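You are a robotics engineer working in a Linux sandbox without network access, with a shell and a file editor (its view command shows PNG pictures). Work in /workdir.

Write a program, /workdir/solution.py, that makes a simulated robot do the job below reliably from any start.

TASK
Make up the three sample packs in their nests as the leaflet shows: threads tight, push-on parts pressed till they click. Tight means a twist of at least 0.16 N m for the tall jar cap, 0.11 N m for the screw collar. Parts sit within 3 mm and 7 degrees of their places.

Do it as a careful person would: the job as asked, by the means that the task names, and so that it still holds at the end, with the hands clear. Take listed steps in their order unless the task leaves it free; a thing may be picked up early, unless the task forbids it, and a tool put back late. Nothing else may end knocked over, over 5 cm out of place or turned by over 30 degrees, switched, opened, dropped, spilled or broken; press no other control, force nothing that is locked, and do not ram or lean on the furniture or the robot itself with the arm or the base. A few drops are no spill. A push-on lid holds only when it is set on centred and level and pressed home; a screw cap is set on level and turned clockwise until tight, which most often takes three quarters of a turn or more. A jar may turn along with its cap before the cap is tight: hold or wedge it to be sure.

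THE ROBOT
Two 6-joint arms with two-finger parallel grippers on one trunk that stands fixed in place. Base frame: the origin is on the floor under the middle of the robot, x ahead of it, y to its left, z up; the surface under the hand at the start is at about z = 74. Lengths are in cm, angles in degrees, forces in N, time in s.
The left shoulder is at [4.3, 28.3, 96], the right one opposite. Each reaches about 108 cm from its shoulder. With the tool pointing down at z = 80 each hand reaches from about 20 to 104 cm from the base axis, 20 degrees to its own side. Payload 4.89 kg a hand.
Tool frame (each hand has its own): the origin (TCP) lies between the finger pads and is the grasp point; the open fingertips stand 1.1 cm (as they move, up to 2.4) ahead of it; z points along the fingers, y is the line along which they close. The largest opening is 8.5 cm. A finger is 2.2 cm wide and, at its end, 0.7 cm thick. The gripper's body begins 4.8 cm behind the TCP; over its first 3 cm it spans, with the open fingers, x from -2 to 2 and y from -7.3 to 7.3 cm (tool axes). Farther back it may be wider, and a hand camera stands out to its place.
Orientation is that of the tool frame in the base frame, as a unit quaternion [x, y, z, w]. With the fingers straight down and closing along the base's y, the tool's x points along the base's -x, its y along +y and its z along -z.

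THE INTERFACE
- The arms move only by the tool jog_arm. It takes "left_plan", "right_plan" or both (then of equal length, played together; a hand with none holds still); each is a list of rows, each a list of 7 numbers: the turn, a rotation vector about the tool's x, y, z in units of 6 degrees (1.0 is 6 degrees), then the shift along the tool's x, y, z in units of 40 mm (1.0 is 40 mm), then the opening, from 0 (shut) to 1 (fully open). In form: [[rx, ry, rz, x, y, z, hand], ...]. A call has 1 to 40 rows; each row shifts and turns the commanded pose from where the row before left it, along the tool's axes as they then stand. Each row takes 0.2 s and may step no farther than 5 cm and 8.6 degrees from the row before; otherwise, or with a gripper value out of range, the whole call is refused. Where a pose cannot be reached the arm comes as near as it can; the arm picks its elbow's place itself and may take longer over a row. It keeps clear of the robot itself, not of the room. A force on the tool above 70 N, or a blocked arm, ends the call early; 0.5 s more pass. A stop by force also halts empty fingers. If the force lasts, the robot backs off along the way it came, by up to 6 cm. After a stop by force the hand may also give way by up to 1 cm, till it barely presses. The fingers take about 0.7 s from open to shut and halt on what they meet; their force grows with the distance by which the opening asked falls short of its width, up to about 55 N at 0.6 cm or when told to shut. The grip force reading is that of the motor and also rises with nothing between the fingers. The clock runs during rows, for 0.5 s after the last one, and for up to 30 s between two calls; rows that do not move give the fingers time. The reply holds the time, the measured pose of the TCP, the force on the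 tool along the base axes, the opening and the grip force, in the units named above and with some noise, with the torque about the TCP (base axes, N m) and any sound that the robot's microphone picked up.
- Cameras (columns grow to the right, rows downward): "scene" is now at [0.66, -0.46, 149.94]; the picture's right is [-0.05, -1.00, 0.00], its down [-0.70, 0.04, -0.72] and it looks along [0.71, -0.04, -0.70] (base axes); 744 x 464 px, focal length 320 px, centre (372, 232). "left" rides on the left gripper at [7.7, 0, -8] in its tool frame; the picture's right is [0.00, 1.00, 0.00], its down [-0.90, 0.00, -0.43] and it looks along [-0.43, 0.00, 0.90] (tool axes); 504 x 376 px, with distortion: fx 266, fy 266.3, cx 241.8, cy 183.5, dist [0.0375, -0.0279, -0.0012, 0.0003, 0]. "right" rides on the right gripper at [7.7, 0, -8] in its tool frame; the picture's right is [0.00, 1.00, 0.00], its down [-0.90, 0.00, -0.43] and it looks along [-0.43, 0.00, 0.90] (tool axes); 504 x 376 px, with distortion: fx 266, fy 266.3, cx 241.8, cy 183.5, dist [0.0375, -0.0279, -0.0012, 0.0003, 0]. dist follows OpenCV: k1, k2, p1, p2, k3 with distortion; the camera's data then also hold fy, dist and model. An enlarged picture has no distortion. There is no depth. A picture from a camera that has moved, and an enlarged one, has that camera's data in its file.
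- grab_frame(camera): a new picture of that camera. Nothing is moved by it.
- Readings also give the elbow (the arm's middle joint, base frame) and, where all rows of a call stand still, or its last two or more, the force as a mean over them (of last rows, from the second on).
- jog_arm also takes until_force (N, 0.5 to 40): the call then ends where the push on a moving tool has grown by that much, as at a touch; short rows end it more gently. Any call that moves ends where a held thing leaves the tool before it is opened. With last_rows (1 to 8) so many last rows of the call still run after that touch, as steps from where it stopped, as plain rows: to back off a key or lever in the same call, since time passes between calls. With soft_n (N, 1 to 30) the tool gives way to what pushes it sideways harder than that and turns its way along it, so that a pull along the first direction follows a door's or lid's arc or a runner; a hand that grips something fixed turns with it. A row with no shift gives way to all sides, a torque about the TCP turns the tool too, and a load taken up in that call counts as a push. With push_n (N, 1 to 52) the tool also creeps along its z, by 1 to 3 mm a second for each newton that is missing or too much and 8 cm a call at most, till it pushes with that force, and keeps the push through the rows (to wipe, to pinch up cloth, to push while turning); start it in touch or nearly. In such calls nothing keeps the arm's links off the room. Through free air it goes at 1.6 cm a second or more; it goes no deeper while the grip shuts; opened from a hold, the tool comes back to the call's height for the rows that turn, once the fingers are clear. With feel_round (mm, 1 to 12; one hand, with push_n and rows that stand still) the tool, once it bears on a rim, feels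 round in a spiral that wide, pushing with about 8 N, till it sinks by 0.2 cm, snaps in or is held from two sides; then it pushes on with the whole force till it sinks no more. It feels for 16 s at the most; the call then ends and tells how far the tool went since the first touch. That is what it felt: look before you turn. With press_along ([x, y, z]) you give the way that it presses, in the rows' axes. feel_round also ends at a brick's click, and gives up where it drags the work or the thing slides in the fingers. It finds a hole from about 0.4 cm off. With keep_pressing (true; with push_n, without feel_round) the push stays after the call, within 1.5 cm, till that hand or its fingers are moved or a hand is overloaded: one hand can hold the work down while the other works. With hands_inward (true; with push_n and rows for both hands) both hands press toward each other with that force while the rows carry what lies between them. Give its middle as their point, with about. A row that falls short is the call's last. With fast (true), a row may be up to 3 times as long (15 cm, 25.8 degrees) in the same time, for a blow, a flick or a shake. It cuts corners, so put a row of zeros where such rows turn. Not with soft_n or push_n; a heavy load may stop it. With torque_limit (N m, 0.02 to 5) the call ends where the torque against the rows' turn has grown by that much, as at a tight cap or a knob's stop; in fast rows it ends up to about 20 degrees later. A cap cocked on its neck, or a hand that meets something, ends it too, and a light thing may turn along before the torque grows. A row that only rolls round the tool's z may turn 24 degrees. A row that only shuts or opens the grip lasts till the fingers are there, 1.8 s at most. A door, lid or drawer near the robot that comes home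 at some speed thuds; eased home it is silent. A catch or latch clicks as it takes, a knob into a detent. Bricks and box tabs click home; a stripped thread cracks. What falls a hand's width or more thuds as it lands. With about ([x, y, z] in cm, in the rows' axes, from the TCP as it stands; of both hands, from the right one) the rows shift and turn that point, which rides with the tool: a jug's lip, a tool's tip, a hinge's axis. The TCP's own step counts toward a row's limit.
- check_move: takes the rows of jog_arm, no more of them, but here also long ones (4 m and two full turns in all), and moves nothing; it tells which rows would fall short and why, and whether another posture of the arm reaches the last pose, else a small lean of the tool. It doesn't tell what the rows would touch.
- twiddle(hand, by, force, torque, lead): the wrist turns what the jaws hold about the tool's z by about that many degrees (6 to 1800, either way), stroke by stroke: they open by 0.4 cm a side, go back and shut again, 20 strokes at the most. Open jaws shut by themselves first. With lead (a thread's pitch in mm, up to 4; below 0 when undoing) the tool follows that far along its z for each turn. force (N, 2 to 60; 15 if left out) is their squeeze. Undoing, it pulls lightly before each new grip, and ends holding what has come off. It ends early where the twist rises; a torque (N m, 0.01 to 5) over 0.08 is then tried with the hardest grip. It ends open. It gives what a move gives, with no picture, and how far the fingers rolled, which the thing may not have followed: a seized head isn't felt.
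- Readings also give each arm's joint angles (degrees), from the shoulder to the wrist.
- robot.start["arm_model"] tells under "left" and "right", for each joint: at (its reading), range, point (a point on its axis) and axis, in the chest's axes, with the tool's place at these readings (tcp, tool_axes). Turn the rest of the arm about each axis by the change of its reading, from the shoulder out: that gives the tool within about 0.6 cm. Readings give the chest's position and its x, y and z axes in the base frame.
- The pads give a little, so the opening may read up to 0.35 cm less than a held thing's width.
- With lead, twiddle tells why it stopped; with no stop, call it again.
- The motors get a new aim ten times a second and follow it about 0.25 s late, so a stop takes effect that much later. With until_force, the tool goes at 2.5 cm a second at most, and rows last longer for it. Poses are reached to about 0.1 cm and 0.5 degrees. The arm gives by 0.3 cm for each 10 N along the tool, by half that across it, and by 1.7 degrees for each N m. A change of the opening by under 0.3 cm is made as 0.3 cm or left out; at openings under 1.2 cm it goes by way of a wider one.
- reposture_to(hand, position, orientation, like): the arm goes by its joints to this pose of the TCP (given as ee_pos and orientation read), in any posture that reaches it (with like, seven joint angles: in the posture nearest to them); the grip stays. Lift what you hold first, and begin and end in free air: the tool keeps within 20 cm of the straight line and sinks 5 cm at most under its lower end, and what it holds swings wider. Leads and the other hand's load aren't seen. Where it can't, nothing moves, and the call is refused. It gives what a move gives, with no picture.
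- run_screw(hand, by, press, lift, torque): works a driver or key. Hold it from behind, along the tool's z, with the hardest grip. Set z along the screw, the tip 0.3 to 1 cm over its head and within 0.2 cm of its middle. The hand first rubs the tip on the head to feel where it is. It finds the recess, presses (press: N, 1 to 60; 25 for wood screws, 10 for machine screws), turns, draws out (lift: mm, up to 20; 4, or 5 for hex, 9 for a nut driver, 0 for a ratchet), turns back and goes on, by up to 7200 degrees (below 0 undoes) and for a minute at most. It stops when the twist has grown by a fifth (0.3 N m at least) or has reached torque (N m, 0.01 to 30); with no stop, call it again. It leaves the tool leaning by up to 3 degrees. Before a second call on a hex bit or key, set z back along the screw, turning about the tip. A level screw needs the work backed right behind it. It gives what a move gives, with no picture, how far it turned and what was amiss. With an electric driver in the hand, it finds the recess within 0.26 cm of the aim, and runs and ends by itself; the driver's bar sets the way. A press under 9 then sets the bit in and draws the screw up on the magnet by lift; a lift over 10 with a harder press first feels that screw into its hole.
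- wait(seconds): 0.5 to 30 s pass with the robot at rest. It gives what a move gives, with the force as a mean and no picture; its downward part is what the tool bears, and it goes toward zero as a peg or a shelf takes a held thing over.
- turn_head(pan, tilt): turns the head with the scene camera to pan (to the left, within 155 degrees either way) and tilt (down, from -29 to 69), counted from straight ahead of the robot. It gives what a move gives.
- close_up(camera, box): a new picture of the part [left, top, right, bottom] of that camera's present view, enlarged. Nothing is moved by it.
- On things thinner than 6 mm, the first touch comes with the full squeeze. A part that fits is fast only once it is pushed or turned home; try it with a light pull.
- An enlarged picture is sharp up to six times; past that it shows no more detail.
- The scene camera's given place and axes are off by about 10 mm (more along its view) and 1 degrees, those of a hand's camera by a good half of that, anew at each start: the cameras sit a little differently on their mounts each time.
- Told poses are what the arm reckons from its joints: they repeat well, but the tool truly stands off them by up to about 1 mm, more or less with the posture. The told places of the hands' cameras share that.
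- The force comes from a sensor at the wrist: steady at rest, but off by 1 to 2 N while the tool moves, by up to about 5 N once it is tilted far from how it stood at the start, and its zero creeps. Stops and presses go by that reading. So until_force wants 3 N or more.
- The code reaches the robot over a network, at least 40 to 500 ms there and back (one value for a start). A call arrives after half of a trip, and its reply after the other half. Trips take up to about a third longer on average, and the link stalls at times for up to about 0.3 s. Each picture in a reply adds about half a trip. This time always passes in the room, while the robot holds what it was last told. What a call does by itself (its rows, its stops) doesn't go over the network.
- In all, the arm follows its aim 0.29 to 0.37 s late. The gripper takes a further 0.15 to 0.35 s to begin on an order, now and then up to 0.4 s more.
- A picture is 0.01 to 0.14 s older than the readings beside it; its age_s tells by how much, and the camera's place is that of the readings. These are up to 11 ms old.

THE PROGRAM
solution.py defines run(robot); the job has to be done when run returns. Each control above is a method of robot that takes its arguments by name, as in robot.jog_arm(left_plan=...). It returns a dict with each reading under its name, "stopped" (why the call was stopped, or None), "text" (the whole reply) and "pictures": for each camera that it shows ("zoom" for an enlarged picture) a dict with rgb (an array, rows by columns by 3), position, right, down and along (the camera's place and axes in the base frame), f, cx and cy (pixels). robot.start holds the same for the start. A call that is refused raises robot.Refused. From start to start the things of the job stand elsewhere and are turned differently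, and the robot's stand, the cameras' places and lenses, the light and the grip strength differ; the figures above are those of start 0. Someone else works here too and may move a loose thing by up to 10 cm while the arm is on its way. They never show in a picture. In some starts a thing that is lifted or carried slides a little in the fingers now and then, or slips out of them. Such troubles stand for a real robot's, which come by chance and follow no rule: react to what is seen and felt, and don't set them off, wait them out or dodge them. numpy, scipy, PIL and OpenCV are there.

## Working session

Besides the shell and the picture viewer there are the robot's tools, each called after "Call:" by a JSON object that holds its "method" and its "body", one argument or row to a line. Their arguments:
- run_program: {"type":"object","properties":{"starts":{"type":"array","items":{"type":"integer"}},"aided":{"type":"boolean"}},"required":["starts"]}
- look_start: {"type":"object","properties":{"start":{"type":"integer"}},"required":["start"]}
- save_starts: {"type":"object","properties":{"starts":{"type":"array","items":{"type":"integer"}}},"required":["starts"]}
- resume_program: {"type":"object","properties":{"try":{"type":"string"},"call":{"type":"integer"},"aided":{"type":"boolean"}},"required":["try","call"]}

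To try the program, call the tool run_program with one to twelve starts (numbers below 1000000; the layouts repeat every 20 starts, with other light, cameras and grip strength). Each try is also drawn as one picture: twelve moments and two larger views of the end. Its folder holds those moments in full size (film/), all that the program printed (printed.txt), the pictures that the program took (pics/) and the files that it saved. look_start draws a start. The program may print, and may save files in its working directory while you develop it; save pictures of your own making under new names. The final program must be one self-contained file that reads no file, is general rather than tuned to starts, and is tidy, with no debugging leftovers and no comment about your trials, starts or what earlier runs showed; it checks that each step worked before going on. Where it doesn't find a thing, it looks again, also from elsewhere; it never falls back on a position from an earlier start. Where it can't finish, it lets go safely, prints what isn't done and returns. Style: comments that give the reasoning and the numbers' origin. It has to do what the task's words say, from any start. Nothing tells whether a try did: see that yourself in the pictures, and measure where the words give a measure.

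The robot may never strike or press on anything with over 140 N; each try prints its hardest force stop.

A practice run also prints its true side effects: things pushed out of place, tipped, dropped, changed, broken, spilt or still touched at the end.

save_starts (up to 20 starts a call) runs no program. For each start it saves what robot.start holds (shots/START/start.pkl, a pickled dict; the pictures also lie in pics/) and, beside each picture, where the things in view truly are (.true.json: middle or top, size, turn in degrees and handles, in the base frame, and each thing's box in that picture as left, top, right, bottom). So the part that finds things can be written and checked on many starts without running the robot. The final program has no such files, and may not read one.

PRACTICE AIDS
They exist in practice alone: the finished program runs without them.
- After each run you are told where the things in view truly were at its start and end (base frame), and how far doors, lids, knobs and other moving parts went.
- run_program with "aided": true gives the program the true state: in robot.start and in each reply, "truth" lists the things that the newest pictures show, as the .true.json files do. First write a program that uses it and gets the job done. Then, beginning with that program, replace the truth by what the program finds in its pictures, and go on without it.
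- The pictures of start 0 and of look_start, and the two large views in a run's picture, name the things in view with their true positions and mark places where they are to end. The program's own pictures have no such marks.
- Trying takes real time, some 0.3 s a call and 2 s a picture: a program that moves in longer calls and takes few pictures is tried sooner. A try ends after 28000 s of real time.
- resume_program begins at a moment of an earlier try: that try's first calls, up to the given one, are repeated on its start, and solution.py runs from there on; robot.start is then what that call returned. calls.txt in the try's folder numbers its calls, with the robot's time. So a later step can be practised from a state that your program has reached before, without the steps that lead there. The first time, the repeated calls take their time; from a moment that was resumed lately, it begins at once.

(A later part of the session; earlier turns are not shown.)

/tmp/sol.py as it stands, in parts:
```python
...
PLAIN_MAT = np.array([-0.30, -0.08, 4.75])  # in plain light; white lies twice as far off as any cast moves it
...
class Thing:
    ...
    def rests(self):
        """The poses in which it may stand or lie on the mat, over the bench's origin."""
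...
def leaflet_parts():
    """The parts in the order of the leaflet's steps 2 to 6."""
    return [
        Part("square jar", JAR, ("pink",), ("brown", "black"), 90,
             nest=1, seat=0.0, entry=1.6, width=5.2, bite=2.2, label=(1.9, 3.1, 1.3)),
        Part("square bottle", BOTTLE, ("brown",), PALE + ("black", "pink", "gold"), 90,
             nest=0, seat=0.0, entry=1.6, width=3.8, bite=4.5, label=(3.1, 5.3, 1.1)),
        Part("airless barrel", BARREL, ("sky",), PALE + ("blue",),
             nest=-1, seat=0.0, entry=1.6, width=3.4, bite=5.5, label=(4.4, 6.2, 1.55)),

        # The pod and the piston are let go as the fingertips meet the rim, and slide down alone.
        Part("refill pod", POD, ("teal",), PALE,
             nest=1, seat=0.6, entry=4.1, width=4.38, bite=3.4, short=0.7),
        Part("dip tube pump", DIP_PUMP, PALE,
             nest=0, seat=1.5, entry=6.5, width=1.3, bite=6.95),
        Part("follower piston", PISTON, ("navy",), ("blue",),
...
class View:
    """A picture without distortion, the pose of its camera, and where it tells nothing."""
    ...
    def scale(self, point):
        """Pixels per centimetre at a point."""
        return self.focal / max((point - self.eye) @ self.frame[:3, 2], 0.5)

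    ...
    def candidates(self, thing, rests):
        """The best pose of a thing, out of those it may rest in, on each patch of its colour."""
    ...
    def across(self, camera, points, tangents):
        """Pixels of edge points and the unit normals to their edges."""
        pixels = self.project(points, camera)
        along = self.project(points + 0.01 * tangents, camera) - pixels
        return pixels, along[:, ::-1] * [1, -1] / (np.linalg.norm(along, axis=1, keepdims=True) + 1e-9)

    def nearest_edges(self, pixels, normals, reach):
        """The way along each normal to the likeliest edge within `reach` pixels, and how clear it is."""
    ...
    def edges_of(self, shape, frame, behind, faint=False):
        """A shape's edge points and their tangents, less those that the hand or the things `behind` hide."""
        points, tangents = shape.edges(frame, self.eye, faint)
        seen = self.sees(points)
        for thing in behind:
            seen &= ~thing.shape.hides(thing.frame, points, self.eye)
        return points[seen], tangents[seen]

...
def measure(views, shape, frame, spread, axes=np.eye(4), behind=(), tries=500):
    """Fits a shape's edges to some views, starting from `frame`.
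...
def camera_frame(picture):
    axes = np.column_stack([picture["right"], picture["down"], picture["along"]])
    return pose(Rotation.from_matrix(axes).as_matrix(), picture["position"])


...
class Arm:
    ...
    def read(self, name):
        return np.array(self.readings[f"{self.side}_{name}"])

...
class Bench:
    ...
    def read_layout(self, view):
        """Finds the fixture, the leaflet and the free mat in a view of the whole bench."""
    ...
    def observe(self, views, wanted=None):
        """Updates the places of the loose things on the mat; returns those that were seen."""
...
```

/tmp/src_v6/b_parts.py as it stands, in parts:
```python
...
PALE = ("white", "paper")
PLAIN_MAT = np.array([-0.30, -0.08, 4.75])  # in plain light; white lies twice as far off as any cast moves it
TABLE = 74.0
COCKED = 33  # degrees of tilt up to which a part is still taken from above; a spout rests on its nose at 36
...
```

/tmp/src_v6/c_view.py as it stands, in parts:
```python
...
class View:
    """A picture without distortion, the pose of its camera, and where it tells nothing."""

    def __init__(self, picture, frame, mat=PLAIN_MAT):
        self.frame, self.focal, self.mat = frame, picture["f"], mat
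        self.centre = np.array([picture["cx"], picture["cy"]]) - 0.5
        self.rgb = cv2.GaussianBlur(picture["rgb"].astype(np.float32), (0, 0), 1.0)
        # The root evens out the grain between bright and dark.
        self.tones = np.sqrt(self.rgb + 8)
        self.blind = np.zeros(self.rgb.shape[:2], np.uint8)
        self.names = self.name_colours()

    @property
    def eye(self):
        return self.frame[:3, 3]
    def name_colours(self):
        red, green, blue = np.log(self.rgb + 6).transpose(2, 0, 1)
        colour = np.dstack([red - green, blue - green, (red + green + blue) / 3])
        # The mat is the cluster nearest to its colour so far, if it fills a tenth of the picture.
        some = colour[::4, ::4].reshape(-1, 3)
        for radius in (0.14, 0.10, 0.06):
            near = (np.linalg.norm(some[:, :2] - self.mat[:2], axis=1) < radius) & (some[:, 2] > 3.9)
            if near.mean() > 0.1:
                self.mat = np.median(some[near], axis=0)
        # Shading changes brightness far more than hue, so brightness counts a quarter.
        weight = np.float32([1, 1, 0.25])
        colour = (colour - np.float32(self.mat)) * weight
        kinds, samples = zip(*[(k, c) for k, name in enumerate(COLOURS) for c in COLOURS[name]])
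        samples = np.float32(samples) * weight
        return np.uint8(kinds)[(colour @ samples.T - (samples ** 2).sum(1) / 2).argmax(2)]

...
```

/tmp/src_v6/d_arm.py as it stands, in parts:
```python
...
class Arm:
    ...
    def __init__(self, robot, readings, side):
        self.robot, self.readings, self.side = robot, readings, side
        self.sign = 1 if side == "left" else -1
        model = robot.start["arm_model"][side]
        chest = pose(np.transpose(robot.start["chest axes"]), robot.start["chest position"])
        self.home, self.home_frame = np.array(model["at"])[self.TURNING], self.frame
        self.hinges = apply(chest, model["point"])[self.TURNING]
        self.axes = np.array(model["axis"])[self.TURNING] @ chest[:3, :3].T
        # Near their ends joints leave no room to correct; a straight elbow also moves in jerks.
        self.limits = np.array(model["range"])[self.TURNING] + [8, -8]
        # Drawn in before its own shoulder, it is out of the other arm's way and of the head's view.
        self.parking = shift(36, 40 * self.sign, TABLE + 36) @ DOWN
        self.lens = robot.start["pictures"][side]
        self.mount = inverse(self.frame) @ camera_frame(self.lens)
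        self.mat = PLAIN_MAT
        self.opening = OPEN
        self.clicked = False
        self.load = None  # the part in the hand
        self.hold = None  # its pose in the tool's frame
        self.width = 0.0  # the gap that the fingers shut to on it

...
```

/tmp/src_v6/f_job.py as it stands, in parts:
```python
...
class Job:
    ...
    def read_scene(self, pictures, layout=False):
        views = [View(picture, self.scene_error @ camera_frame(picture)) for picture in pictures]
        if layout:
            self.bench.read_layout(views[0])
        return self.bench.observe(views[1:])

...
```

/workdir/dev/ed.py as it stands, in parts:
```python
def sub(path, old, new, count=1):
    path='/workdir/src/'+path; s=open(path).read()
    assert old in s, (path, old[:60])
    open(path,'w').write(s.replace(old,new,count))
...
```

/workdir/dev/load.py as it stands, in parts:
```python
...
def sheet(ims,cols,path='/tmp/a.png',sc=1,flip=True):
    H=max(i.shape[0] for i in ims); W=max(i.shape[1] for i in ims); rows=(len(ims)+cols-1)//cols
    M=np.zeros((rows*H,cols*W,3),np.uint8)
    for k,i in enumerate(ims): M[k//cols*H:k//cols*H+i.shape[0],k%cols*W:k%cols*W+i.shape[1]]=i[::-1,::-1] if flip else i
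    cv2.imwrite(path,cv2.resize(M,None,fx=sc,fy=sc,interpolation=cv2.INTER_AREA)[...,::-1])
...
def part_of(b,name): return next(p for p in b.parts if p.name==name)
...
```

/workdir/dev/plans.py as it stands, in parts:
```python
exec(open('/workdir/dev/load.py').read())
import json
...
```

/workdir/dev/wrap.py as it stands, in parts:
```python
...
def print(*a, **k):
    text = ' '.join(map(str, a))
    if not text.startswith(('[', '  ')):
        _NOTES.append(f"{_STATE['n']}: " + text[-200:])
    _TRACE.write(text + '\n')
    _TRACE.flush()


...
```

View /tmp/a.png

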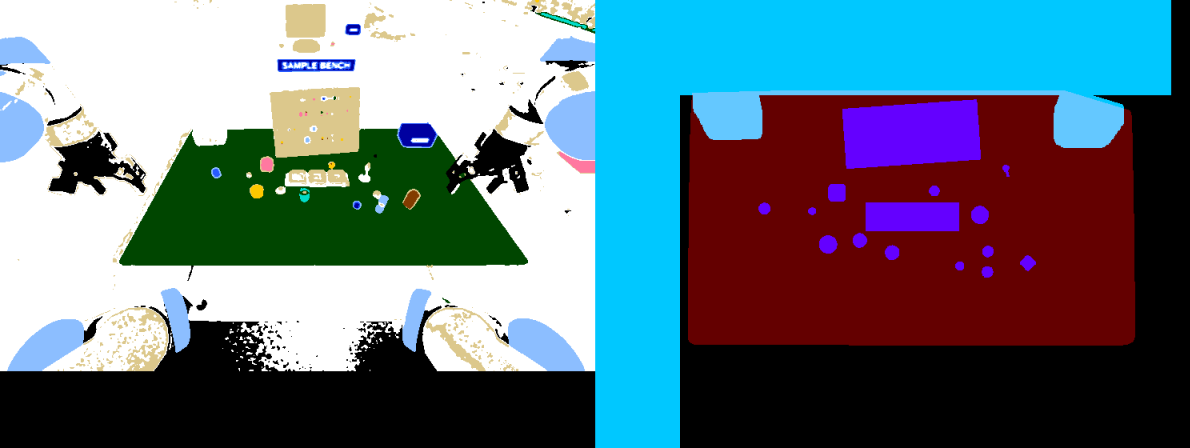

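```bash
cd /workdir; export OPENBLAS_NUM_THREADS=1; cat > /tmp/t.py <<'EOF'
exec(open('/workdir/dev/load.py').read())
import json
def pic(f):
    j=json.load(open(f[:-4]+'.json')); j['rgb']=cv2.imread(f)[...,::-1].copy(); return j
d='/workdir/runs/035_start7509/pics/'
b=Bench(); part=part_of(b,'airless barrel'); ims=[]
for n in (101,111):
    p=pic(d+f'{n}_zoom.png'); v=View(p,camera_frame(p),np.array([-0.43,0.037,4.9]))
    f,s=max(v.candidates(part,part.rests()),key=lambda e:e[1])
    g,share=measure([v],part.shape,f,[0.2,0.2,0.07,0,0,0])
    P,T=v.edges_of(part.shape,g,[])
    px,nm=v.across(v.frame,P,T); way,w=v.nearest_edges(px,nm,2.0)
    print(n,s,share,(g-f)[:3,3],len(P),'weight>0',(w>0).mean(),'way ok',(abs(way)<1.2).mean(),v.scale(g[:3,3]))
    im=cv2.resize(p['rgb'],None,fx=4,fy=4,interpolation=cv2.INTER_CUBIC); raw=im.copy()
    for u,k,y in zip(px,w,way): cv2.circle(im,tuple(np.int32(u*4+1.5)),2,(255,0,0) if k==0 else (255,255,0) if abs(y)>1.2 else (0,255,0),-1)
    lo=np.int32(px.min(0)*4-30); hi=np.int32(px.max(0)*4+30)
    ims+=[raw[lo[1]:hi[1],lo[0]:hi[0]],im[lo[1]:hi[1],lo[0]:hi[0]]]
sheet(ims,4)
EOF
python3 /tmp/t.py; python3 - <<'EOF'
import glob,json
for f in sorted(glob.glob('/workdir/runs/035_start7509/pics/*zoom.json')):
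    j=json.load(open(f)); n=int(f[-13:-10])
    if 99<n<128: print(n,j['position'],j['f'])
EOF
```

```text
101 0.9011670351028442 0.8904109589041096 [-0.034  0.01   0.018] 146 weight>0 0.9726027397260274 way ok 0.9178082191780822 10.290791678369551
111 0.9220178723335266 0.863013698630137 [-0.043 -0.019  0.005] 146 weight>0 0.9726027397260274 way ok 0.8835616438356164 10.32825291088732
101 [47.59, -32.59, 102.48] 306.5
104 [0.29, -0.01, 149.37] 925.9
105 [0.29, -0.01, 149.37] 999.0
106 [0.29, -0.01, 149.37] 925.5
107 [0.29, -0.01, 149.37] 1269.9
108 [0.29, -0.01, 149.37] 1388.3
109 [0.29, -0.01, 149.37] 1272.6
111 [48.06, -32.85, 102.54] 306.5
114 [72.31, -17.84, 101.09] 569.2
116 [68.46, -29.5, 96.41] 589.1
119 [76.61, -5.87, 96.38] 586.5
123 [36.38, 11.54, 98.49] 306.5
125 [57.42, 11.61, 98.53] 306.5
```

View /tmp/a.png

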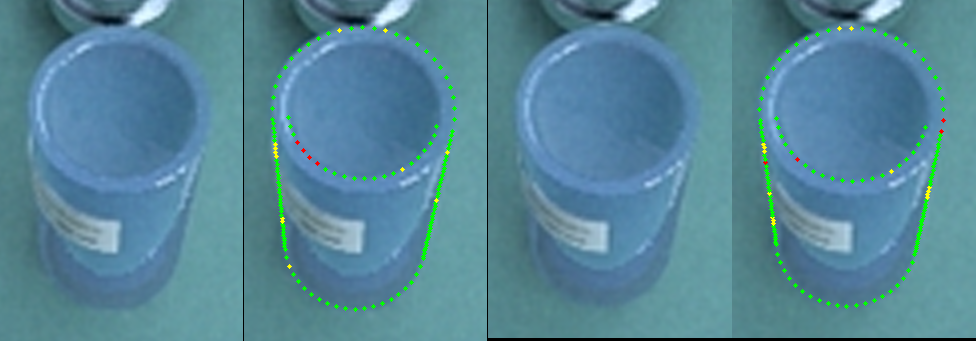

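```bash
cd /workdir; export OPENBLAS_NUM_THREADS=1; cat > /tmp/t.py <<'EOF'
exec(open('/workdir/dev/load.py').read())
import json
def pic(f):
    j=json.load(open(f[:-4]+'.json')); j['rgb']=cv2.imread(f)[...,::-1].copy(); return j
d='/workdir/runs/035_start7509/pics/'
b=Bench(); part=part_of(b,'airless barrel'); mat=PLAIN_MAT
for n in (14,16,19,21,24,26,77,80,82,86,92,99,101):
    p=pic(d+f'{n:03d}_zoom.png'); v=View(p,camera_frame(p),mat); mat=v.mat
print('right camera alone:',mat,[(f[:2,3],round(s,2)) for f,s in v.candidates(part,part.rests())])
def colour(rgb):
    r,g,b=np.log(cv2.GaussianBlur(rgb.astype(np.float32),(0,0),1.0)+6).transpose(2,0,1)
    return np.dstack([r-g,b-g,(r+g+b)/3])[::4,::4].reshape(-1,3)
rows=[]
for f in sorted(glob.glob('/workdir/runs/03[2-5]*/pics/000_*.png')+glob.glob('/workdir/shots/*/pics/000_*.png')):
    c=colour(cv2.imread(f)[...,::-1]); green=-(c[:,0]+c[:,1])
    m=np.median(c[green>np.quantile(green,0.9)],0)
    for r in (0.14,0.1,0.06):
        near=(np.linalg.norm(c[:,:2]-m[:2],axis=1)<r); m=np.median(c[near],0)
    rows.append((f,*m,near.mean()))
A=np.array([r[1:] for r in rows]); print(len(A)); print(np.percentile(A,[0,1,5,50,95,99,100],axis=0))
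dist=np.linalg.norm(A[:,:2]-PLAIN_MAT[:2],axis=1); print('dist',np.percentile(dist,[50,90,95,99,100]),(dist>0.14).mean())
for i in np.argsort(-dist)[:6]: print(rows[i][0][9:],A[i])
for i in np.argsort(A[:,3])[:4]: print('small',rows[i][0][9:],A[i])
for i in np.argsort(A[:,2])[[0,1,2,-2,-1]]: print('light',rows[i][0][9:],A[i])
EOF
python3 /tmp/t.py
```

```text
right camera alone: [-0.3  -0.08  4.75] [(array([ 74.888, -56.435]), 0.31), (array([ 74.761, -51.199]), 0.39), (array([ 75.101, -56.597]), 0.32), (array([ 74.44 , -11.222]), 0.33)]
294
[[-0.446 -0.183  4.395  0.142]
 [-0.427 -0.151  4.468  0.156]
 [-0.374 -0.136  4.563  0.171]
 [-0.307 -0.074  4.751  0.62 ]
 [-0.257 -0.01   5.003  0.734]
 [-0.226  0.035  5.091  0.761]
 [-0.213  0.039  5.188  0.794]]
dist [0.039 0.09  0.104 0.174 0.186] 0.017006802721088437
runs/035_start11916/pics/000_scene.png [-0.446  0.035  4.557  0.164]
shots/11916/pics/000_scene.png [-0.446  0.035  4.557  0.164]
runs/035_start7509/pics/000_right.png [-0.427  0.039  5.003  0.704]
shots/7509/pics/000_right.png [-0.427  0.039  5.003  0.704]
shots/2/pics/000_right.png [-0.397  0.024  4.608  0.703]
shots/20004/pics/000_left.png [-0.213 -0.183  4.729  0.595]
small runs/035_start13018/pics/000_scene.png [-0.273 -0.093  4.989  0.142]
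small shots/9/pics/000_scene.png [-0.266 -0.095  4.592  0.148]
small shots/13/pics/000_scene.png [-0.314 -0.07   4.614  0.151]
small shots/15/pics/000_scene.png [-0.331 -0.055  4.656  0.157]
light shots/19/pics/000_scene.png [-0.363 -0.045  4.395  0.195]
light runs/035_start14119/pics/000_scene.png [-0.327 -0.088  4.433  0.27 ]
light shots/18/pics/000_scene.png [-0.277 -0.101  4.462  0.207]
light runs/034_start76/pics/000_left.png [-0.321 -0.077  5.175  0.743]
light runs/032_start108/pics/000_right.png [-0.289 -0.076  5.188  0.579]
```

```bash
cd /workdir; export OPENBLAS_NUM_THREADS=1; cat > /tmp/e.py <<'EOF'
exec(open('/workdir/dev/ed.py').read())
sub('b_parts.py', '''PLAIN_MAT = np.array([-0.30, -0.08, 4.75])  # in plain light; white lies twice as far off as any cast moves it
''', '')
sub('c_view.py', '''    """A picture without distortion, the pose of its camera, and where it tells nothing."""

    def __init__(self, picture, frame, mat=PLAIN_MAT):''', '''    """A picture without distortion, the pose of its camera, and where it tells nothing.

    `mat` is the mat's colour as this camera last saw it; a camera's first picture has to show much of the mat.
    """

    def __init__(self, picture, frame, mat=None):''')
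sub('c_view.py', '''        # The mat is the cluster nearest to its colour so far, if it fills a tenth of the picture.
        some = colour[::4, ::4].reshape(-1, 3)
''', '''        some = colour[::4, ::4].reshape(-1, 3)
        if self.mat is None:
            # Whatever the camera's cast, nothing large is greener than the mat.
            green = -some[:, 0] - some[:, 1]
            self.mat = np.median(some[green >= np.quantile(green, 0.9)], axis=0)
        # The mat is the cluster nearest to its colour so far, if that fills a tenth of the picture.
        # White lies 0.27 away, so the search takes in half of that.
''')
sub('c_view.py', '''& (some[:, 2] > 3.9)''', '''& (some[:, 2] > self.mat[2] - 0.8)''')
sub('d_arm.py', "self.mat = PLAIN_MAT", "self.mat = None  # its colour in this hand's camera")
sub('f_job.py', '''        views = [View(picture, self.scene_error @ camera_frame(picture)) for picture in pictures]
        if layout:
            self.bench.read_layout(views[0])
        return self.bench.observe(views[1:])''', '''        whole, *enlarged = pictures
        view = View(whole, self.scene_error @ camera_frame(whole))
        if layout:
            self.bench.read_layout(view)
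        self.bench.observe([View(picture, self.scene_error @ camera_frame(picture), view.mat) for picture in enlarged])''')
EOF
python3 /tmp/e.py; grep -n "PLAIN_MAT\|read_scene" src/*.py dev/*.py | cut -c1-150; grep -n "self.mat\[2\]" -B8 -A4 src/c_view.py
```

```text
src/f_job.py:88:    def read_scene(self, pictures, layout=False):
src/f_job.py:112:        self.read_scene(pictures, layout=True)
src/f_job.py:121:        self.read_scene(pictures, layout=True)
src/f_job.py:268:        self.read_scene(self.scene_views())
41-        some = colour[::4, ::4].reshape(-1, 3)
42-        if self.mat is None:
43-            # Whatever the camera's cast, nothing large is greener than the mat.
44-            green = -some[:, 0] - some[:, 1]
45-            self.mat = np.median(some[green >= np.quantile(green, 0.9)], axis=0)
46-        # The mat is the cluster nearest to its colour so far, if that fills a tenth of the picture.
47-        # White lies 0.27 away, so the search takes in half of that.
48-        for radius in (0.14, 0.10, 0.06):
49:            near = (np.linalg.norm(some[:, :2] - self.mat[:2], axis=1) < radius) & (some[:, 2] > self.mat[2] - 0.8)
50-            if near.mean() > 0.1:
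51-                self.mat = np.median(some[near], axis=0)
52-        # Shading changes brightness far more than hue, so brightness counts a quarter.
53-        weight = np.float32([1, 1, 0.25])
```

Call:
{"method": "save_starts", "body": {
  "starts": [300,301,302,303,304,305,306,307,308,309,310,311,312,313,314,315,316,317,318,319]
}}

```text
shots/300: start.pkl, pics/000_scene.true.json, pics/000_right.true.json, pics/000_left.true.json
shots/301: start.pkl, pics/000_scene.true.json, pics/000_right.true.json, pics/000_left.true.json
shots/302: start.pkl, pics/000_scene.true.json, pics/000_right.true.json, pics/000_left.true.json
shots/303: start.pkl, pics/000_scene.true.json, pics/000_right.true.json, pics/000_left.true.json
shots/304: start.pkl, pics/000_scene.true.json, pics/000_right.true.json, pics/000_left.true.json
shots/305: start.pkl, pics/000_scene.true.json, pics/000_right.true.json, pics/000_left.true.json
shots/306: start.pkl, pics/000_scene.true.json, pics/000_right.true.json, pics/000_left.true.json
shots/307: start.pkl, pics/000_scene.true.json, pics/000_right.true.json, pics/000_left.true.json
shots/308: start.pkl, pics/000_scene.true.json, pics/000_right.true.json, pics/000_left.true.json
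shots/309: start.pkl, pics/000_scene.true.json, pics/000_right.true.json, pics/000_left.true.json
shots/310: start.pkl, pics/000_scene.true.json, pics/000_right.true.json, pics/000_left.true.json
shots/311: start.pkl, pics/000_scene.true.json, pics/000_right.true.json, pics/000_left.true.json
shots/312: start.pkl, pics/000_scene.true.json, pics/000_right.true.json, pics/000_left.true.json
shots/313: start.pkl, pics/000_scene.true.json, pics/000_right.true.json, pics/000_left.true.json
shots/314: start.pkl, pics/000_scene.true.json, pics/000_right.true.json, pics/000_left.true.json
shots/315: start.pkl, pics/000_scene.true.json, pics/000_right.true.json, pics/000_left.true.json
shots/316: start.pkl, pics/000_scene.true.json, pics/000_right.true.json, pics/000_left.true.json
shots/317: start.pkl, pics/000_scene.true.json, pics/000_right.true.json, pics/000_left.true.json
shots/318: start.pkl, pics/000_scene.true.json, pics/000_right.true.json, pics/000_left.true.json
shots/319: start.pkl, pics/000_scene.true.json, pics/000_right.true.json, pics/000_left.true.json
```

Call:
{"method": "save_starts", "body": {
  "starts": [320,321,322,323,324,325,326,327,328,329,330,331,332,333,334,335,336,337,338,339]
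}}

```text
shots/320: start.pkl, pics/000_scene.true.json, pics/000_right.true.json, pics/000_left.true.json
shots/321: start.pkl, pics/000_scene.true.json, pics/000_right.true.json, pics/000_left.true.json
shots/322: start.pkl, pics/000_scene.true.json, pics/000_right.true.json, pics/000_left.true.json
shots/323: start.pkl, pics/000_scene.true.json, pics/000_right.true.json, pics/000_left.true.json
shots/324: start.pkl, pics/000_scene.true.json, pics/000_right.true.json, pics/000_left.true.json
shots/325: start.pkl, pics/000_scene.true.json, pics/000_right.true.json, pics/000_left.true.json
shots/326: start.pkl, pics/000_scene.true.json, pics/000_right.true.json, pics/000_left.true.json
shots/327: start.pkl, pics/000_scene.true.json, pics/000_right.true.json, pics/000_left.true.json
shots/328: start.pkl, pics/000_scene.true.json, pics/000_right.true.json, pics/000_left.true.json
shots/329: start.pkl, pics/000_scene.true.json, pics/000_right.true.json, pics/000_left.true.json
shots/330: start.pkl, pics/000_scene.true.json, pics/000_right.true.json, pics/000_left.true.json
shots/331: start.pkl, pics/000_scene.true.json, pics/000_right.true.json, pics/000_left.true.json
shots/332: start.pkl, pics/000_scene.true.json, pics/000_right.true.json, pics/000_left.true.json
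shots/333: start.pkl, pics/000_scene.true.json, pics/000_right.true.json, pics/000_left.true.json
shots/334: start.pkl, pics/000_scene.true.json, pics/000_right.true.json, pics/000_left.true.json
shots/335: start.pkl, pics/000_scene.true.json, pics/000_right.true.json, pics/000_left.true.json
shots/336: start.pkl, pics/000_scene.true.json, pics/000_right.true.json, pics/000_left.true.json
shots/337: start.pkl, pics/000_scene.true.json, pics/000_right.true.json, pics/000_left.true.json
shots/338: start.pkl, pics/000_scene.true.json, pics/000_right.true.json, pics/000_left.true.json
shots/339: start.pkl, pics/000_scene.true.json, pics/000_right.true.json, pics/000_left.true.json
```

Call:
{"method": "save_starts", "body": {
  "starts": [340,341,342,343,344,345,346,347,348,349,350,351,352,353,354,355,356,357,358,359]
}}

```text
shots/340: start.pkl, pics/000_scene.true.json, pics/000_right.true.json, pics/000_left.true.json
shots/341: start.pkl, pics/000_scene.true.json, pics/000_right.true.json, pics/000_left.true.json
shots/342: start.pkl, pics/000_scene.true.json, pics/000_right.true.json, pics/000_left.true.json
shots/343: start.pkl, pics/000_scene.true.json, pics/000_right.true.json, pics/000_left.true.json
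shots/344: start.pkl, pics/000_scene.true.json, pics/000_right.true.json, pics/000_left.true.json
shots/345: start.pkl, pics/000_scene.true.json, pics/000_right.true.json, pics/000_left.true.json
shots/346: start.pkl, pics/000_scene.true.json, pics/000_right.true.json, pics/000_left.true.json
shots/347: start.pkl, pics/000_scene.true.json, pics/000_right.true.json, pics/000_left.true.json
shots/348: start.pkl, pics/000_scene.true.json, pics/000_right.true.json, pics/000_left.true.json
shots/349: start.pkl, pics/000_scene.true.json, pics/000_right.true.json, pics/000_left.true.json
shots/350: start.pkl, pics/000_scene.true.json, pics/000_right.true.json, pics/000_left.true.json
shots/351: start.pkl, pics/000_scene.true.json, pics/000_right.true.json, pics/000_left.true.json
shots/352: start.pkl, pics/000_scene.true.json, pics/000_right.true.json, pics/000_left.true.json
shots/353: start.pkl, pics/000_scene.true.json, pics/000_right.true.json, pics/000_left.true.json
shots/354: start.pkl, pics/000_scene.true.json, pics/000_right.true.json, pics/000_left.true.json
shots/355: start.pkl, pics/000_scene.true.json, pics/000_right.true.json, pics/000_left.true.json
shots/356: start.pkl, pics/000_scene.true.json, pics/000_right.true.json, pics/000_left.true.json
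shots/357: start.pkl, pics/000_scene.true.json, pics/000_right.true.json, pics/000_left.true.json
shots/358: start.pkl, pics/000_scene.true.json, pics/000_right.true.json, pics/000_left.true.json
shots/359: start.pkl, pics/000_scene.true.json, pics/000_right.true.json, pics/000_left.true.json
```

Call:
{"method": "save_starts", "body": {
  "starts": [360,361,362,363,364,365,366,367,368,369,370,371,372,373,374,375,376,377,378,379]
}}

```text
shots/360: start.pkl, pics/000_scene.true.json, pics/000_right.true.json, pics/000_left.true.json
shots/361: start.pkl, pics/000_scene.true.json, pics/000_right.true.json, pics/000_left.true.json
shots/362: start.pkl, pics/000_scene.true.json, pics/000_right.true.json, pics/000_left.true.json
shots/363: start.pkl, pics/000_scene.true.json, pics/000_right.true.json, pics/000_left.true.json
shots/364: start.pkl, pics/000_scene.true.json, pics/000_right.true.json, pics/000_left.true.json
shots/365: start.pkl, pics/000_scene.true.json, pics/000_right.true.json, pics/000_left.true.json
shots/366: start.pkl, pics/000_scene.true.json, pics/000_right.true.json, pics/000_left.true.json
shots/367: start.pkl, pics/000_scene.true.json, pics/000_right.true.json, pics/000_left.true.json
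shots/368: start.pkl, pics/000_scene.true.json, pics/000_right.true.json, pics/000_left.true.json
shots/369: start.pkl, pics/000_scene.true.json, pics/000_right.true.json, pics/000_left.true.json
shots/370: start.pkl, pics/000_scene.true.json, pics/000_right.true.json, pics/000_left.true.json
shots/371: start.pkl, pics/000_scene.true.json, pics/000_right.true.json, pics/000_left.true.json
shots/372: start.pkl, pics/000_scene.true.json, pics/000_right.true.json, pics/000_left.true.json
shots/373: start.pkl, pics/000_scene.true.json, pics/000_right.true.json, pics/000_left.true.json
shots/374: start.pkl, pics/000_scene.true.json, pics/000_right.true.json, pics/000_left.true.json
shots/375: start.pkl, pics/000_scene.true.json, pics/000_right.true.json, pics/000_left.true.json
shots/376: start.pkl, pics/000_scene.true.json, pics/000_right.true.json, pics/000_left.true.json
shots/377: start.pkl, pics/000_scene.true.json, pics/000_right.true.json, pics/000_left.true.json
shots/378: start.pkl, pics/000_scene.true.json, pics/000_right.true.json, pics/000_left.true.json
shots/379: start.pkl, pics/000_scene.true.json, pics/000_right.true.json, pics/000_left.true.json
```

Call:
{"method": "save_starts", "body": {
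  "starts": [380,381,382,383,384,385,386,387,388,389,390,391,392,393,394,395,396,397,398,399]
}}

```text
shots/380: start.pkl, pics/000_scene.true.json, pics/000_right.true.json, pics/000_left.true.json
shots/381: start.pkl, pics/000_scene.true.json, pics/000_right.true.json, pics/000_left.true.json
shots/382: start.pkl, pics/000_scene.true.json, pics/000_right.true.json, pics/000_left.true.json
shots/383: start.pkl, pics/000_scene.true.json, pics/000_right.true.json, pics/000_left.true.json
shots/384: start.pkl, pics/000_scene.true.json, pics/000_right.true.json, pics/000_left.true.json
shots/385: start.pkl, pics/000_scene.true.json, pics/000_right.true.json, pics/000_left.true.json
shots/386: start.pkl, pics/000_scene.true.json, pics/000_right.true.json, pics/000_left.true.json
shots/387: start.pkl, pics/000_scene.true.json, pics/000_right.true.json, pics/000_left.true.json
shots/388: start.pkl, pics/000_scene.true.json, pics/000_right.true.json, pics/000_left.true.json
shots/389: start.pkl, pics/000_scene.true.json, pics/000_right.true.json, pics/000_left.true.json
shots/390: start.pkl, pics/000_scene.true.json, pics/000_right.true.json, pics/000_left.true.json
shots/391: start.pkl, pics/000_scene.true.json, pics/000_right.true.json, pics/000_left.true.json
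shots/392: start.pkl, pics/000_scene.true.json, pics/000_right.true.json, pics/000_left.true.json
shots/393: start.pkl, pics/000_scene.true.json, pics/000_right.true.json, pics/000_left.true.json
shots/394: start.pkl, pics/000_scene.true.json, pics/000_right.true.json, pics/000_left.true.json
shots/395: start.pkl, pics/000_scene.true.json, pics/000_right.true.json, pics/000_left.true.json
shots/396: start.pkl, pics/000_scene.true.json, pics/000_right.true.json, pics/000_left.true.json
shots/397: start.pkl, pics/000_scene.true.json, pics/000_right.true.json, pics/000_left.true.json
shots/398: start.pkl, pics/000_scene.true.json, pics/000_right.true.json, pics/000_left.true.json
shots/399: start.pkl, pics/000_scene.true.json, pics/000_right.true.json, pics/000_left.true.json
```

```bash
cd /workdir; wc -l src/*.py; cat src/c_view.py
```

```text
   234 src/a_geom.py
   226 src/b_parts.py
   290 src/c_view.py
   208 src/d_arm.py
   272 src/e_bench.py
   674 src/f_job.py
  1904 total


# ---------------------------------------------------------------------------
# Pictures
# ---------------------------------------------------------------------------


def paint(image, corners, value):
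    """Fills the convex hull of some pixel positions."""
    corners = np.int32(np.round(np.clip(corners, -9000, 9000) * 4))
    cv2.fillConvexPoly(image, cv2.convexHull(corners), value, shift=2)


def grow(mask, pixels):
    size = 2 * max(int(round(pixels)), 1) + 1
    return cv2.dilate(mask, cv2.getStructuringElement(cv2.MORPH_ELLIPSE, (size, size)))


class View:
    """A picture without distortion, the pose of its camera, and where it tells nothing.

    `mat` is the mat's colour as this camera last saw it; a camera's first picture has to show much of the mat.
    """

    def __init__(self, picture, frame, mat=None):
        self.frame, self.focal, self.mat = frame, picture["f"], mat
        self.centre = np.array([picture["cx"], picture["cy"]]) - 0.5
        self.rgb = cv2.GaussianBlur(picture["rgb"].astype(np.float32), (0, 0), 1.0)
        # The root evens out the grain between bright and dark.
        self.tones = np.sqrt(self.rgb + 8)
        self.blind = np.zeros(self.rgb.shape[:2], np.uint8)
        self.names = self.name_colours()

    @property
    def eye(self):
        return self.frame[:3, 3]

    def name_colours(self):
        red, green, blue = np.log(self.rgb + 6).transpose(2, 0, 1)
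        colour = np.dstack([red - green, blue - green, (red + green + blue) / 3])
        some = colour[::4, ::4].reshape(-1, 3)
        if self.mat is None:
            # Whatever the camera's cast, nothing large is greener than the mat.
            green = -some[:, 0] - some[:, 1]
            self.mat = np.median(some[green >= np.quantile(green, 0.9)], axis=0)
        # The mat is the cluster nearest to its colour so far, if that fills a tenth of the picture.
        # White lies 0.27 away, so the search takes in half of that.
        for radius in (0.14, 0.10, 0.06):
            near = (np.linalg.norm(some[:, :2] - self.mat[:2], axis=1) < radius) & (some[:, 2] > self.mat[2] - 0.8)
            if near.mean() > 0.1:
                self.mat = np.median(some[near], axis=0)
        # Shading changes brightness far more than hue, so brightness counts a quarter.
        weight = np.float32([1, 1, 0.25])
        colour = (colour - np.float32(self.mat)) * weight
        kinds, samples = zip(*[(k, c) for k, name in enumerate(COLOURS) for c in COLOURS[name]])
        samples = np.float32(samples) * weight
        return np.uint8(kinds)[(colour @ samples.T - (samples ** 2).sum(1) / 2).argmax(2)]

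    def showing(self, colours):
        return np.array([name in colours for name in COLOURS])[self.names] & (self.blind == 0)

    def shows(self, part, frame):
        """Whether a part's own colour is where its top would be; a rim under it can lend it edges."""
        top = part.shape.points[part.shape.points[:, 2] > part.shape.height - 0.2] * [0.93, 0.93, 1]
        return self.pick(self.showing(part.colours), self.project(apply(frame, top))).mean() > 0.25

    def project(self, points, frame=None):
        local = apply(inverse(self.frame if frame is None else frame), points)
        return self.focal * local[..., :2] / np.maximum(local[..., 2:], 0.5) + self.centre

    def scale(self, point):
        """Pixels per centimetre at a point."""
        return self.focal / max((point - self.eye) @ self.frame[:3, 2], 0.5)

    def on_level(self, pixel, z):
        ray = self.frame[:3, :3] @ [*(pixel - self.centre) / self.focal, 1]
        return self.eye + ray * (z - self.eye[2]) / min(ray[2], -1e-3)

    def pick(self, image, pixels, outside=0):
        column, row = np.moveaxis(np.int32(np.round(np.clip(pixels, -1, 9000))), -1, 0)
        rows, columns = image.shape
        inside = (row >= 0) & (row < rows) & (column >= 0) & (column < columns)
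        return np.where(inside, image[row * inside, column * inside], outside)

    def sees(self, points):
        return self.pick(self.blind, self.project(points), 1) == 0

    def tone(self, pixels):
        return cv2.remap(self.tones, np.float32(pixels), None, cv2.INTER_CUBIC,
                         borderMode=cv2.BORDER_REPLICATE)

    def outline(self, pieces, margin):
        """The pixels that some convex pieces cover, with a margin in centimetres."""
        mask, scales = np.zeros_like(self.blind), []
        for piece in pieces:
            paint(mask, self.project(piece), 1)
            scales.append(self.scale(piece.mean(0)))
        return grow(mask, min(margin * min(scales), 25))

    def match(self, thing, frame, reach):
        """Slides the thing's silhouette by up to `reach` cm to where its colours fill it and no more.

        Returns the pose there and a score: 1 for a perfect match, 0 for none.
        """
        middle = apply(frame, thing.shape.middle)
        scale, pixel = self.scale(middle), self.project(middle)
        outline = [self.project(piece) for piece in thing.shape.slices(frame)]
        rim, reach = max(0.35 * scale, 2), int(reach * scale) + 2
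        low = np.int32(np.vstack(outline).min(0) - rim - 2)
        size = np.int32(np.vstack(outline).max(0) + rim + 3) - low
        if size.max() > 1500:
            return frame, 0.0
        inside = np.zeros(size[::-1], np.uint8)
        for piece in outline:
            paint(inside, piece - low, 1)
        ring = grow(inside, rim) - inside
        move = np.float32([[1, 0, reach - low[0]], [0, 1, reach - low[1]]])
        names = cv2.warpAffine(np.where(self.blind, np.uint8(len(COLOURS)), self.names), move,
                               size + 2 * reach, flags=cv2.INTER_NEAREST, borderValue=len(COLOURS))
        score = 0
        # What is hidden counts a little both ways, so a half-hidden thing is a poor match.
        for mask, own, extra, hidden in ((inside, 1, 0.7, 0.3), (ring, -1, -0.3, -0.2)):
            worth = [own if c in thing.colours else extra * (c in thing.extras) for c in COLOURS]
            score = score + cv2.matchTemplate(np.float32(worth + [hidden])[names],
                                              np.float32(mask / mask.sum()), cv2.TM_CCORR)
        _, best, _, where = cv2.minMaxLoc(score)
        return shift(*self.on_level(pixel + where - reach, middle[2]) - middle) @ frame, best

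    def candidates(self, thing, rests):
        """The best pose of a thing, out of those it may rest in, on each patch of its colour."""
        shape, found = thing.shape, []
        patches = cv2.morphologyEx(np.uint8(self.showing(thing.colours)), cv2.MORPH_OPEN, np.ones((3, 3)))
        _, _, stats, middles = cv2.connectedComponentsWithStats(patches)
        for (_, _, width, height, area), pixel in zip(stats[1:], middles[1:]):
            spot = self.on_level(pixel, TABLE + shape.height / 2)
            scale = self.scale(spot)
            if not (25 < spot[0] < 130 and abs(spot[1]) < 80 and 0.2 < area / (shape.size * scale) ** 2 < 40):
                continue
            reach = min(max(width, height) / scale / 2, 15) + shape.size / 2
            tries = []
            for rest in rests:
                x, y, _ = spot - apply(rest, shape.middle)
                tries.append(self.match(thing, shift(x, y) @ rest, reach))
            frame, score = max(tries, key=lambda entry: entry[1])
            if score > 0.25:
                found.append(self.match(thing, frame, 0.5))
        return found

    def across(self, camera, points, tangents):
        """Pixels of edge points and the unit normals to their edges."""
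        pixels = self.project(points, camera)
        along = self.project(points + 0.01 * tangents, camera) - pixels
        return pixels, along[:, ::-1] * [1, -1] / (np.linalg.norm(along, axis=1, keepdims=True) + 1e-9)

    def nearest_edges(self, pixels, normals, reach):
        """The way along each normal to the likeliest edge within `reach` pixels, and how clear it is."""
        steps = np.arange(-reach - 1.5, reach + 1.51, 0.5)
        line = self.tone(pixels[:, None] + steps[:, None] * normals[:, None])
        change = np.linalg.norm(line[:, 4:] - line[:, :-4], axis=2)
        before, here, after, steps = change[:, :-2], change[:, 1:-1], change[:, 2:], steps[3:-3]
        # A strong edge should not win outright over a clear one that is nearer.
        worth = np.minimum(here, 1.2 + 0.2 * here) * (here >= before) * (here > after)
        best = np.arange(len(pixels)), (worth * np.exp(-0.5 * (steps / reach) ** 2)).argmax(1)
        bend = np.minimum(before[best] - 2 * here[best] + after[best], -1e-6)
        way = steps[best[1]] + np.clip(0.25 * (before[best] - after[best]) / bend, -0.5, 0.5)
        return way, np.clip(worth[best], 0, 1) * (worth[best] > 0.25)

    def support(self, points, tangents):
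        """For each edge point, from 0 to 1, how clear an edge the picture has within a pixel of it."""
        pixels, normals = self.across(self.frame, points, tangents)
        line = self.tone(pixels[:, None] + np.arange(-2, 2.1, 0.5)[:, None] * normals[:, None])
        change = np.linalg.norm(line[:, 4:] - line[:, :-4], axis=2).max(1)
        return change ** 2 / (change ** 2 + 0.25)

    def edges_of(self, shape, frame, behind, faint=False):
        """A shape's edge points and their tangents, less those that the hand or the things `behind` hide."""
        points, tangents = shape.edges(frame, self.eye, faint)
        seen = self.sees(points)
        for thing in behind:
            seen &= ~thing.shape.hides(thing.frame, points, self.eye)
        return points[seen], tangents[seen]

    def side_points(self, part, azimuths, offsets, heights):
        """Points on a part's flank by height and place, and how squarely the camera faces each."""
        local = [[apply(spin(z=a), (-part.width / 2, y, z)) for a, y in zip(azimuths, offsets)] for z in heights]
        points = apply(part.frame, local)
        normals = np.array([part.frame[:3, :3] @ apply(spin(z=a), (-1, 0, 0)) for a in azimuths])
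        rays = (self.eye - points) / np.linalg.norm(self.eye - points, axis=2, keepdims=True)
        return points, (rays * normals).sum(2) * self.sees(points)

    def label(self, part):
        """By how much a container's label is turned from its frame's front; None if it does not show."""
        if not part.period:
            return self.label_on_round(part)
        return next((face for face in (0, 90, 180, 270) if self.label_on_face(part, face)), None)

    def label_on_face(self, part, azimuth):
        low, high, half = part.label
        offsets = np.linspace(-half, half, 40)
        points, facing = self.side_points(part, [azimuth] * 40, offsets, np.linspace(low, high, 40))
        if facing.min() < 0.25:
            return False
        if "paper" in part.extras:
            return self.pick(self.showing(PALE), self.project(points)).mean() > 0.5
        # The jar has only dark print. Its lines dip 9 % below the face's shading, a blank face 0.5 %.
        rows = self.tone(self.project(points)).mean((1, 2))
        smooth = np.polyval(np.polyfit(np.arange(40), rows, 2), np.arange(40))
        return np.ptp(rows / smooth) > 0.04

    def label_on_round(self, part):
        low, high, half = part.label
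        azimuths, half = np.arange(360), round(np.degrees(2 * half / part.width))
        points, facing = self.side_points(part, azimuths, 0 * azimuths, np.linspace(low + 0.2, high - 0.2, 24))
        weight = np.clip(5 * facing.min(0) - 0.6, 0, 1)
        red, _, blue = 2 * np.log(np.median(self.tone(self.project(points)), axis=0)).T
        # Against the mat, the paper's red exceeds its blue by about 0.2; the barrel's falls short by 0.2.
        warmth = np.clip(red - blue - self.mat[0] + self.mat[1], -0.2, 0.2)
        inside = (abs(wrap(azimuths[:, None] - azimuths)) < half) @ (weight * (warmth - 0.04))
        rise = (np.roll(warmth, -3) - np.roll(warmth, 3)) * weight
        edges = np.roll(rise, half) - np.roll(rise, -half)
        middle = (inside + 15 * edges).argmax()
        # Glare makes streaks of a few degrees; some 15 degrees of paper are the label.
        return wrap(middle) if inside[middle] > 1.5 else None


def fit_edges(sights, values, spread, reaches):
    """Robust least squares that lays model edges on picture edges.

    Each sight is a view, edge points, their tangents and the camera's pose as a function of the
    values. `spread` ties the values to zero. Returns the values and the share of points matched.
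    """
    # Edge points next to each other err alike, so each counts as if good to 1.5 pixels only.
    tie = np.diag((1.5 / np.asarray(spread)) ** 2)
    for reach in reaches:
        slopes, ways, weights = [], [], []
        for view, points, tangents, camera in sights:
            if len(points) < 15:
                return values, 0.0
            pixels, normals = view.across(camera(values), points, tangents)
            way, weight = view.nearest_edges(pixels, normals, reach)
            slopes.append([((view.project(points, camera(values + step)) - pixels) * normals).sum(1) / 1e-4
                           for step in 1e-4 * np.eye(len(values))])
            ways.append(way)
            weights.append(weight)
        slopes, ways, weights = np.hstack(slopes), np.hstack(ways), np.hstack(weights)
        change = np.zeros(len(values))
        for slack in (0.6, 0.6, 0.3, 0.3, 0.3):
            trust = weights / (1 + ((ways - change @ slopes) / (0.4 + slack * reach)) ** 2) ** 2
            change = np.linalg.solve((slopes * trust) @ slopes.T + tie, slopes @ (trust * ways) - tie @ values)
        values = values + change
    return values, np.mean((weights > 0) & (abs(ways - change @ slopes) < 0.4 + 0.4 * reach))


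def measure(views, shape, frame, spread, axes=np.eye(4), behind=(), tries=500):
    """Fits a shape's edges to some views, starting from `frame`.

    `spread` tells how far off that may be, as shifts along and turns about `axes`;
    `behind` lists things that may hide some of it.
    Returns the pose and the share of the edge points that the pictures bear out.
    """
    spread, middle = np.maximum(spread, 1e-3), apply(frame, shape.middle)
    pivot, scale = pose(axes[:3, :3], middle), views[0].scale(middle)

    def moved(six):
        return pivot @ nudge(six) @ inverse(pivot)

    def sight(view, six):
        points, tangents = view.edges_of(shape, moved(six) @ frame, behind)
        back = inverse(moved(six))
        return view, apply(back, points), tangents @ back[:3, :3].T, lambda values: inverse(moved(values)) @ view.frame

    six = np.zeros(6)
    sights = [sight(view, six) for view in views]
    if min(len(points) for _, points, _, _ in sights) < 15:
        return frame, 0.0
    # Trial poses first, so that the fit does not settle on a neighbouring edge.
    scatter = np.random.default_rng(0).standard_normal((tries, 6)) * np.linspace(0, 1.5, tries)[:, None] ** 0.5
    for share, reach in ((1.0, 0.10), (0.35, 0.05)):
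        trials = six + share * scatter * spread
        turns = Rotation.from_rotvec(trials[:, 3:], degrees=True).as_matrix().transpose(0, 2, 1)
        worth = -0.004 * ((trials / spread) ** 2).sum(1)
        for view, points, tangents, _ in sights:
            pixels = view.project(apply(pivot, apply(inverse(pivot), points) @ turns + trials[:, None, :3]))
            step = view.across(view.frame, points, tangents)[1] * max(reach * scale, 1.5)
            change = np.linalg.norm(view.tone(pixels + step) - view.tone(pixels - step), axis=2)
            worth += (change / (change + 1)).mean(1) / len(views)
        six = trials[worth.argmax()]
    for reach in (0.09, 0.05):
        six, share = fit_edges([sight(view, six) for view in views], six, spread, [max(reach * scale, 2.0)] * 2)
    return moved(six) @ frame, share
```

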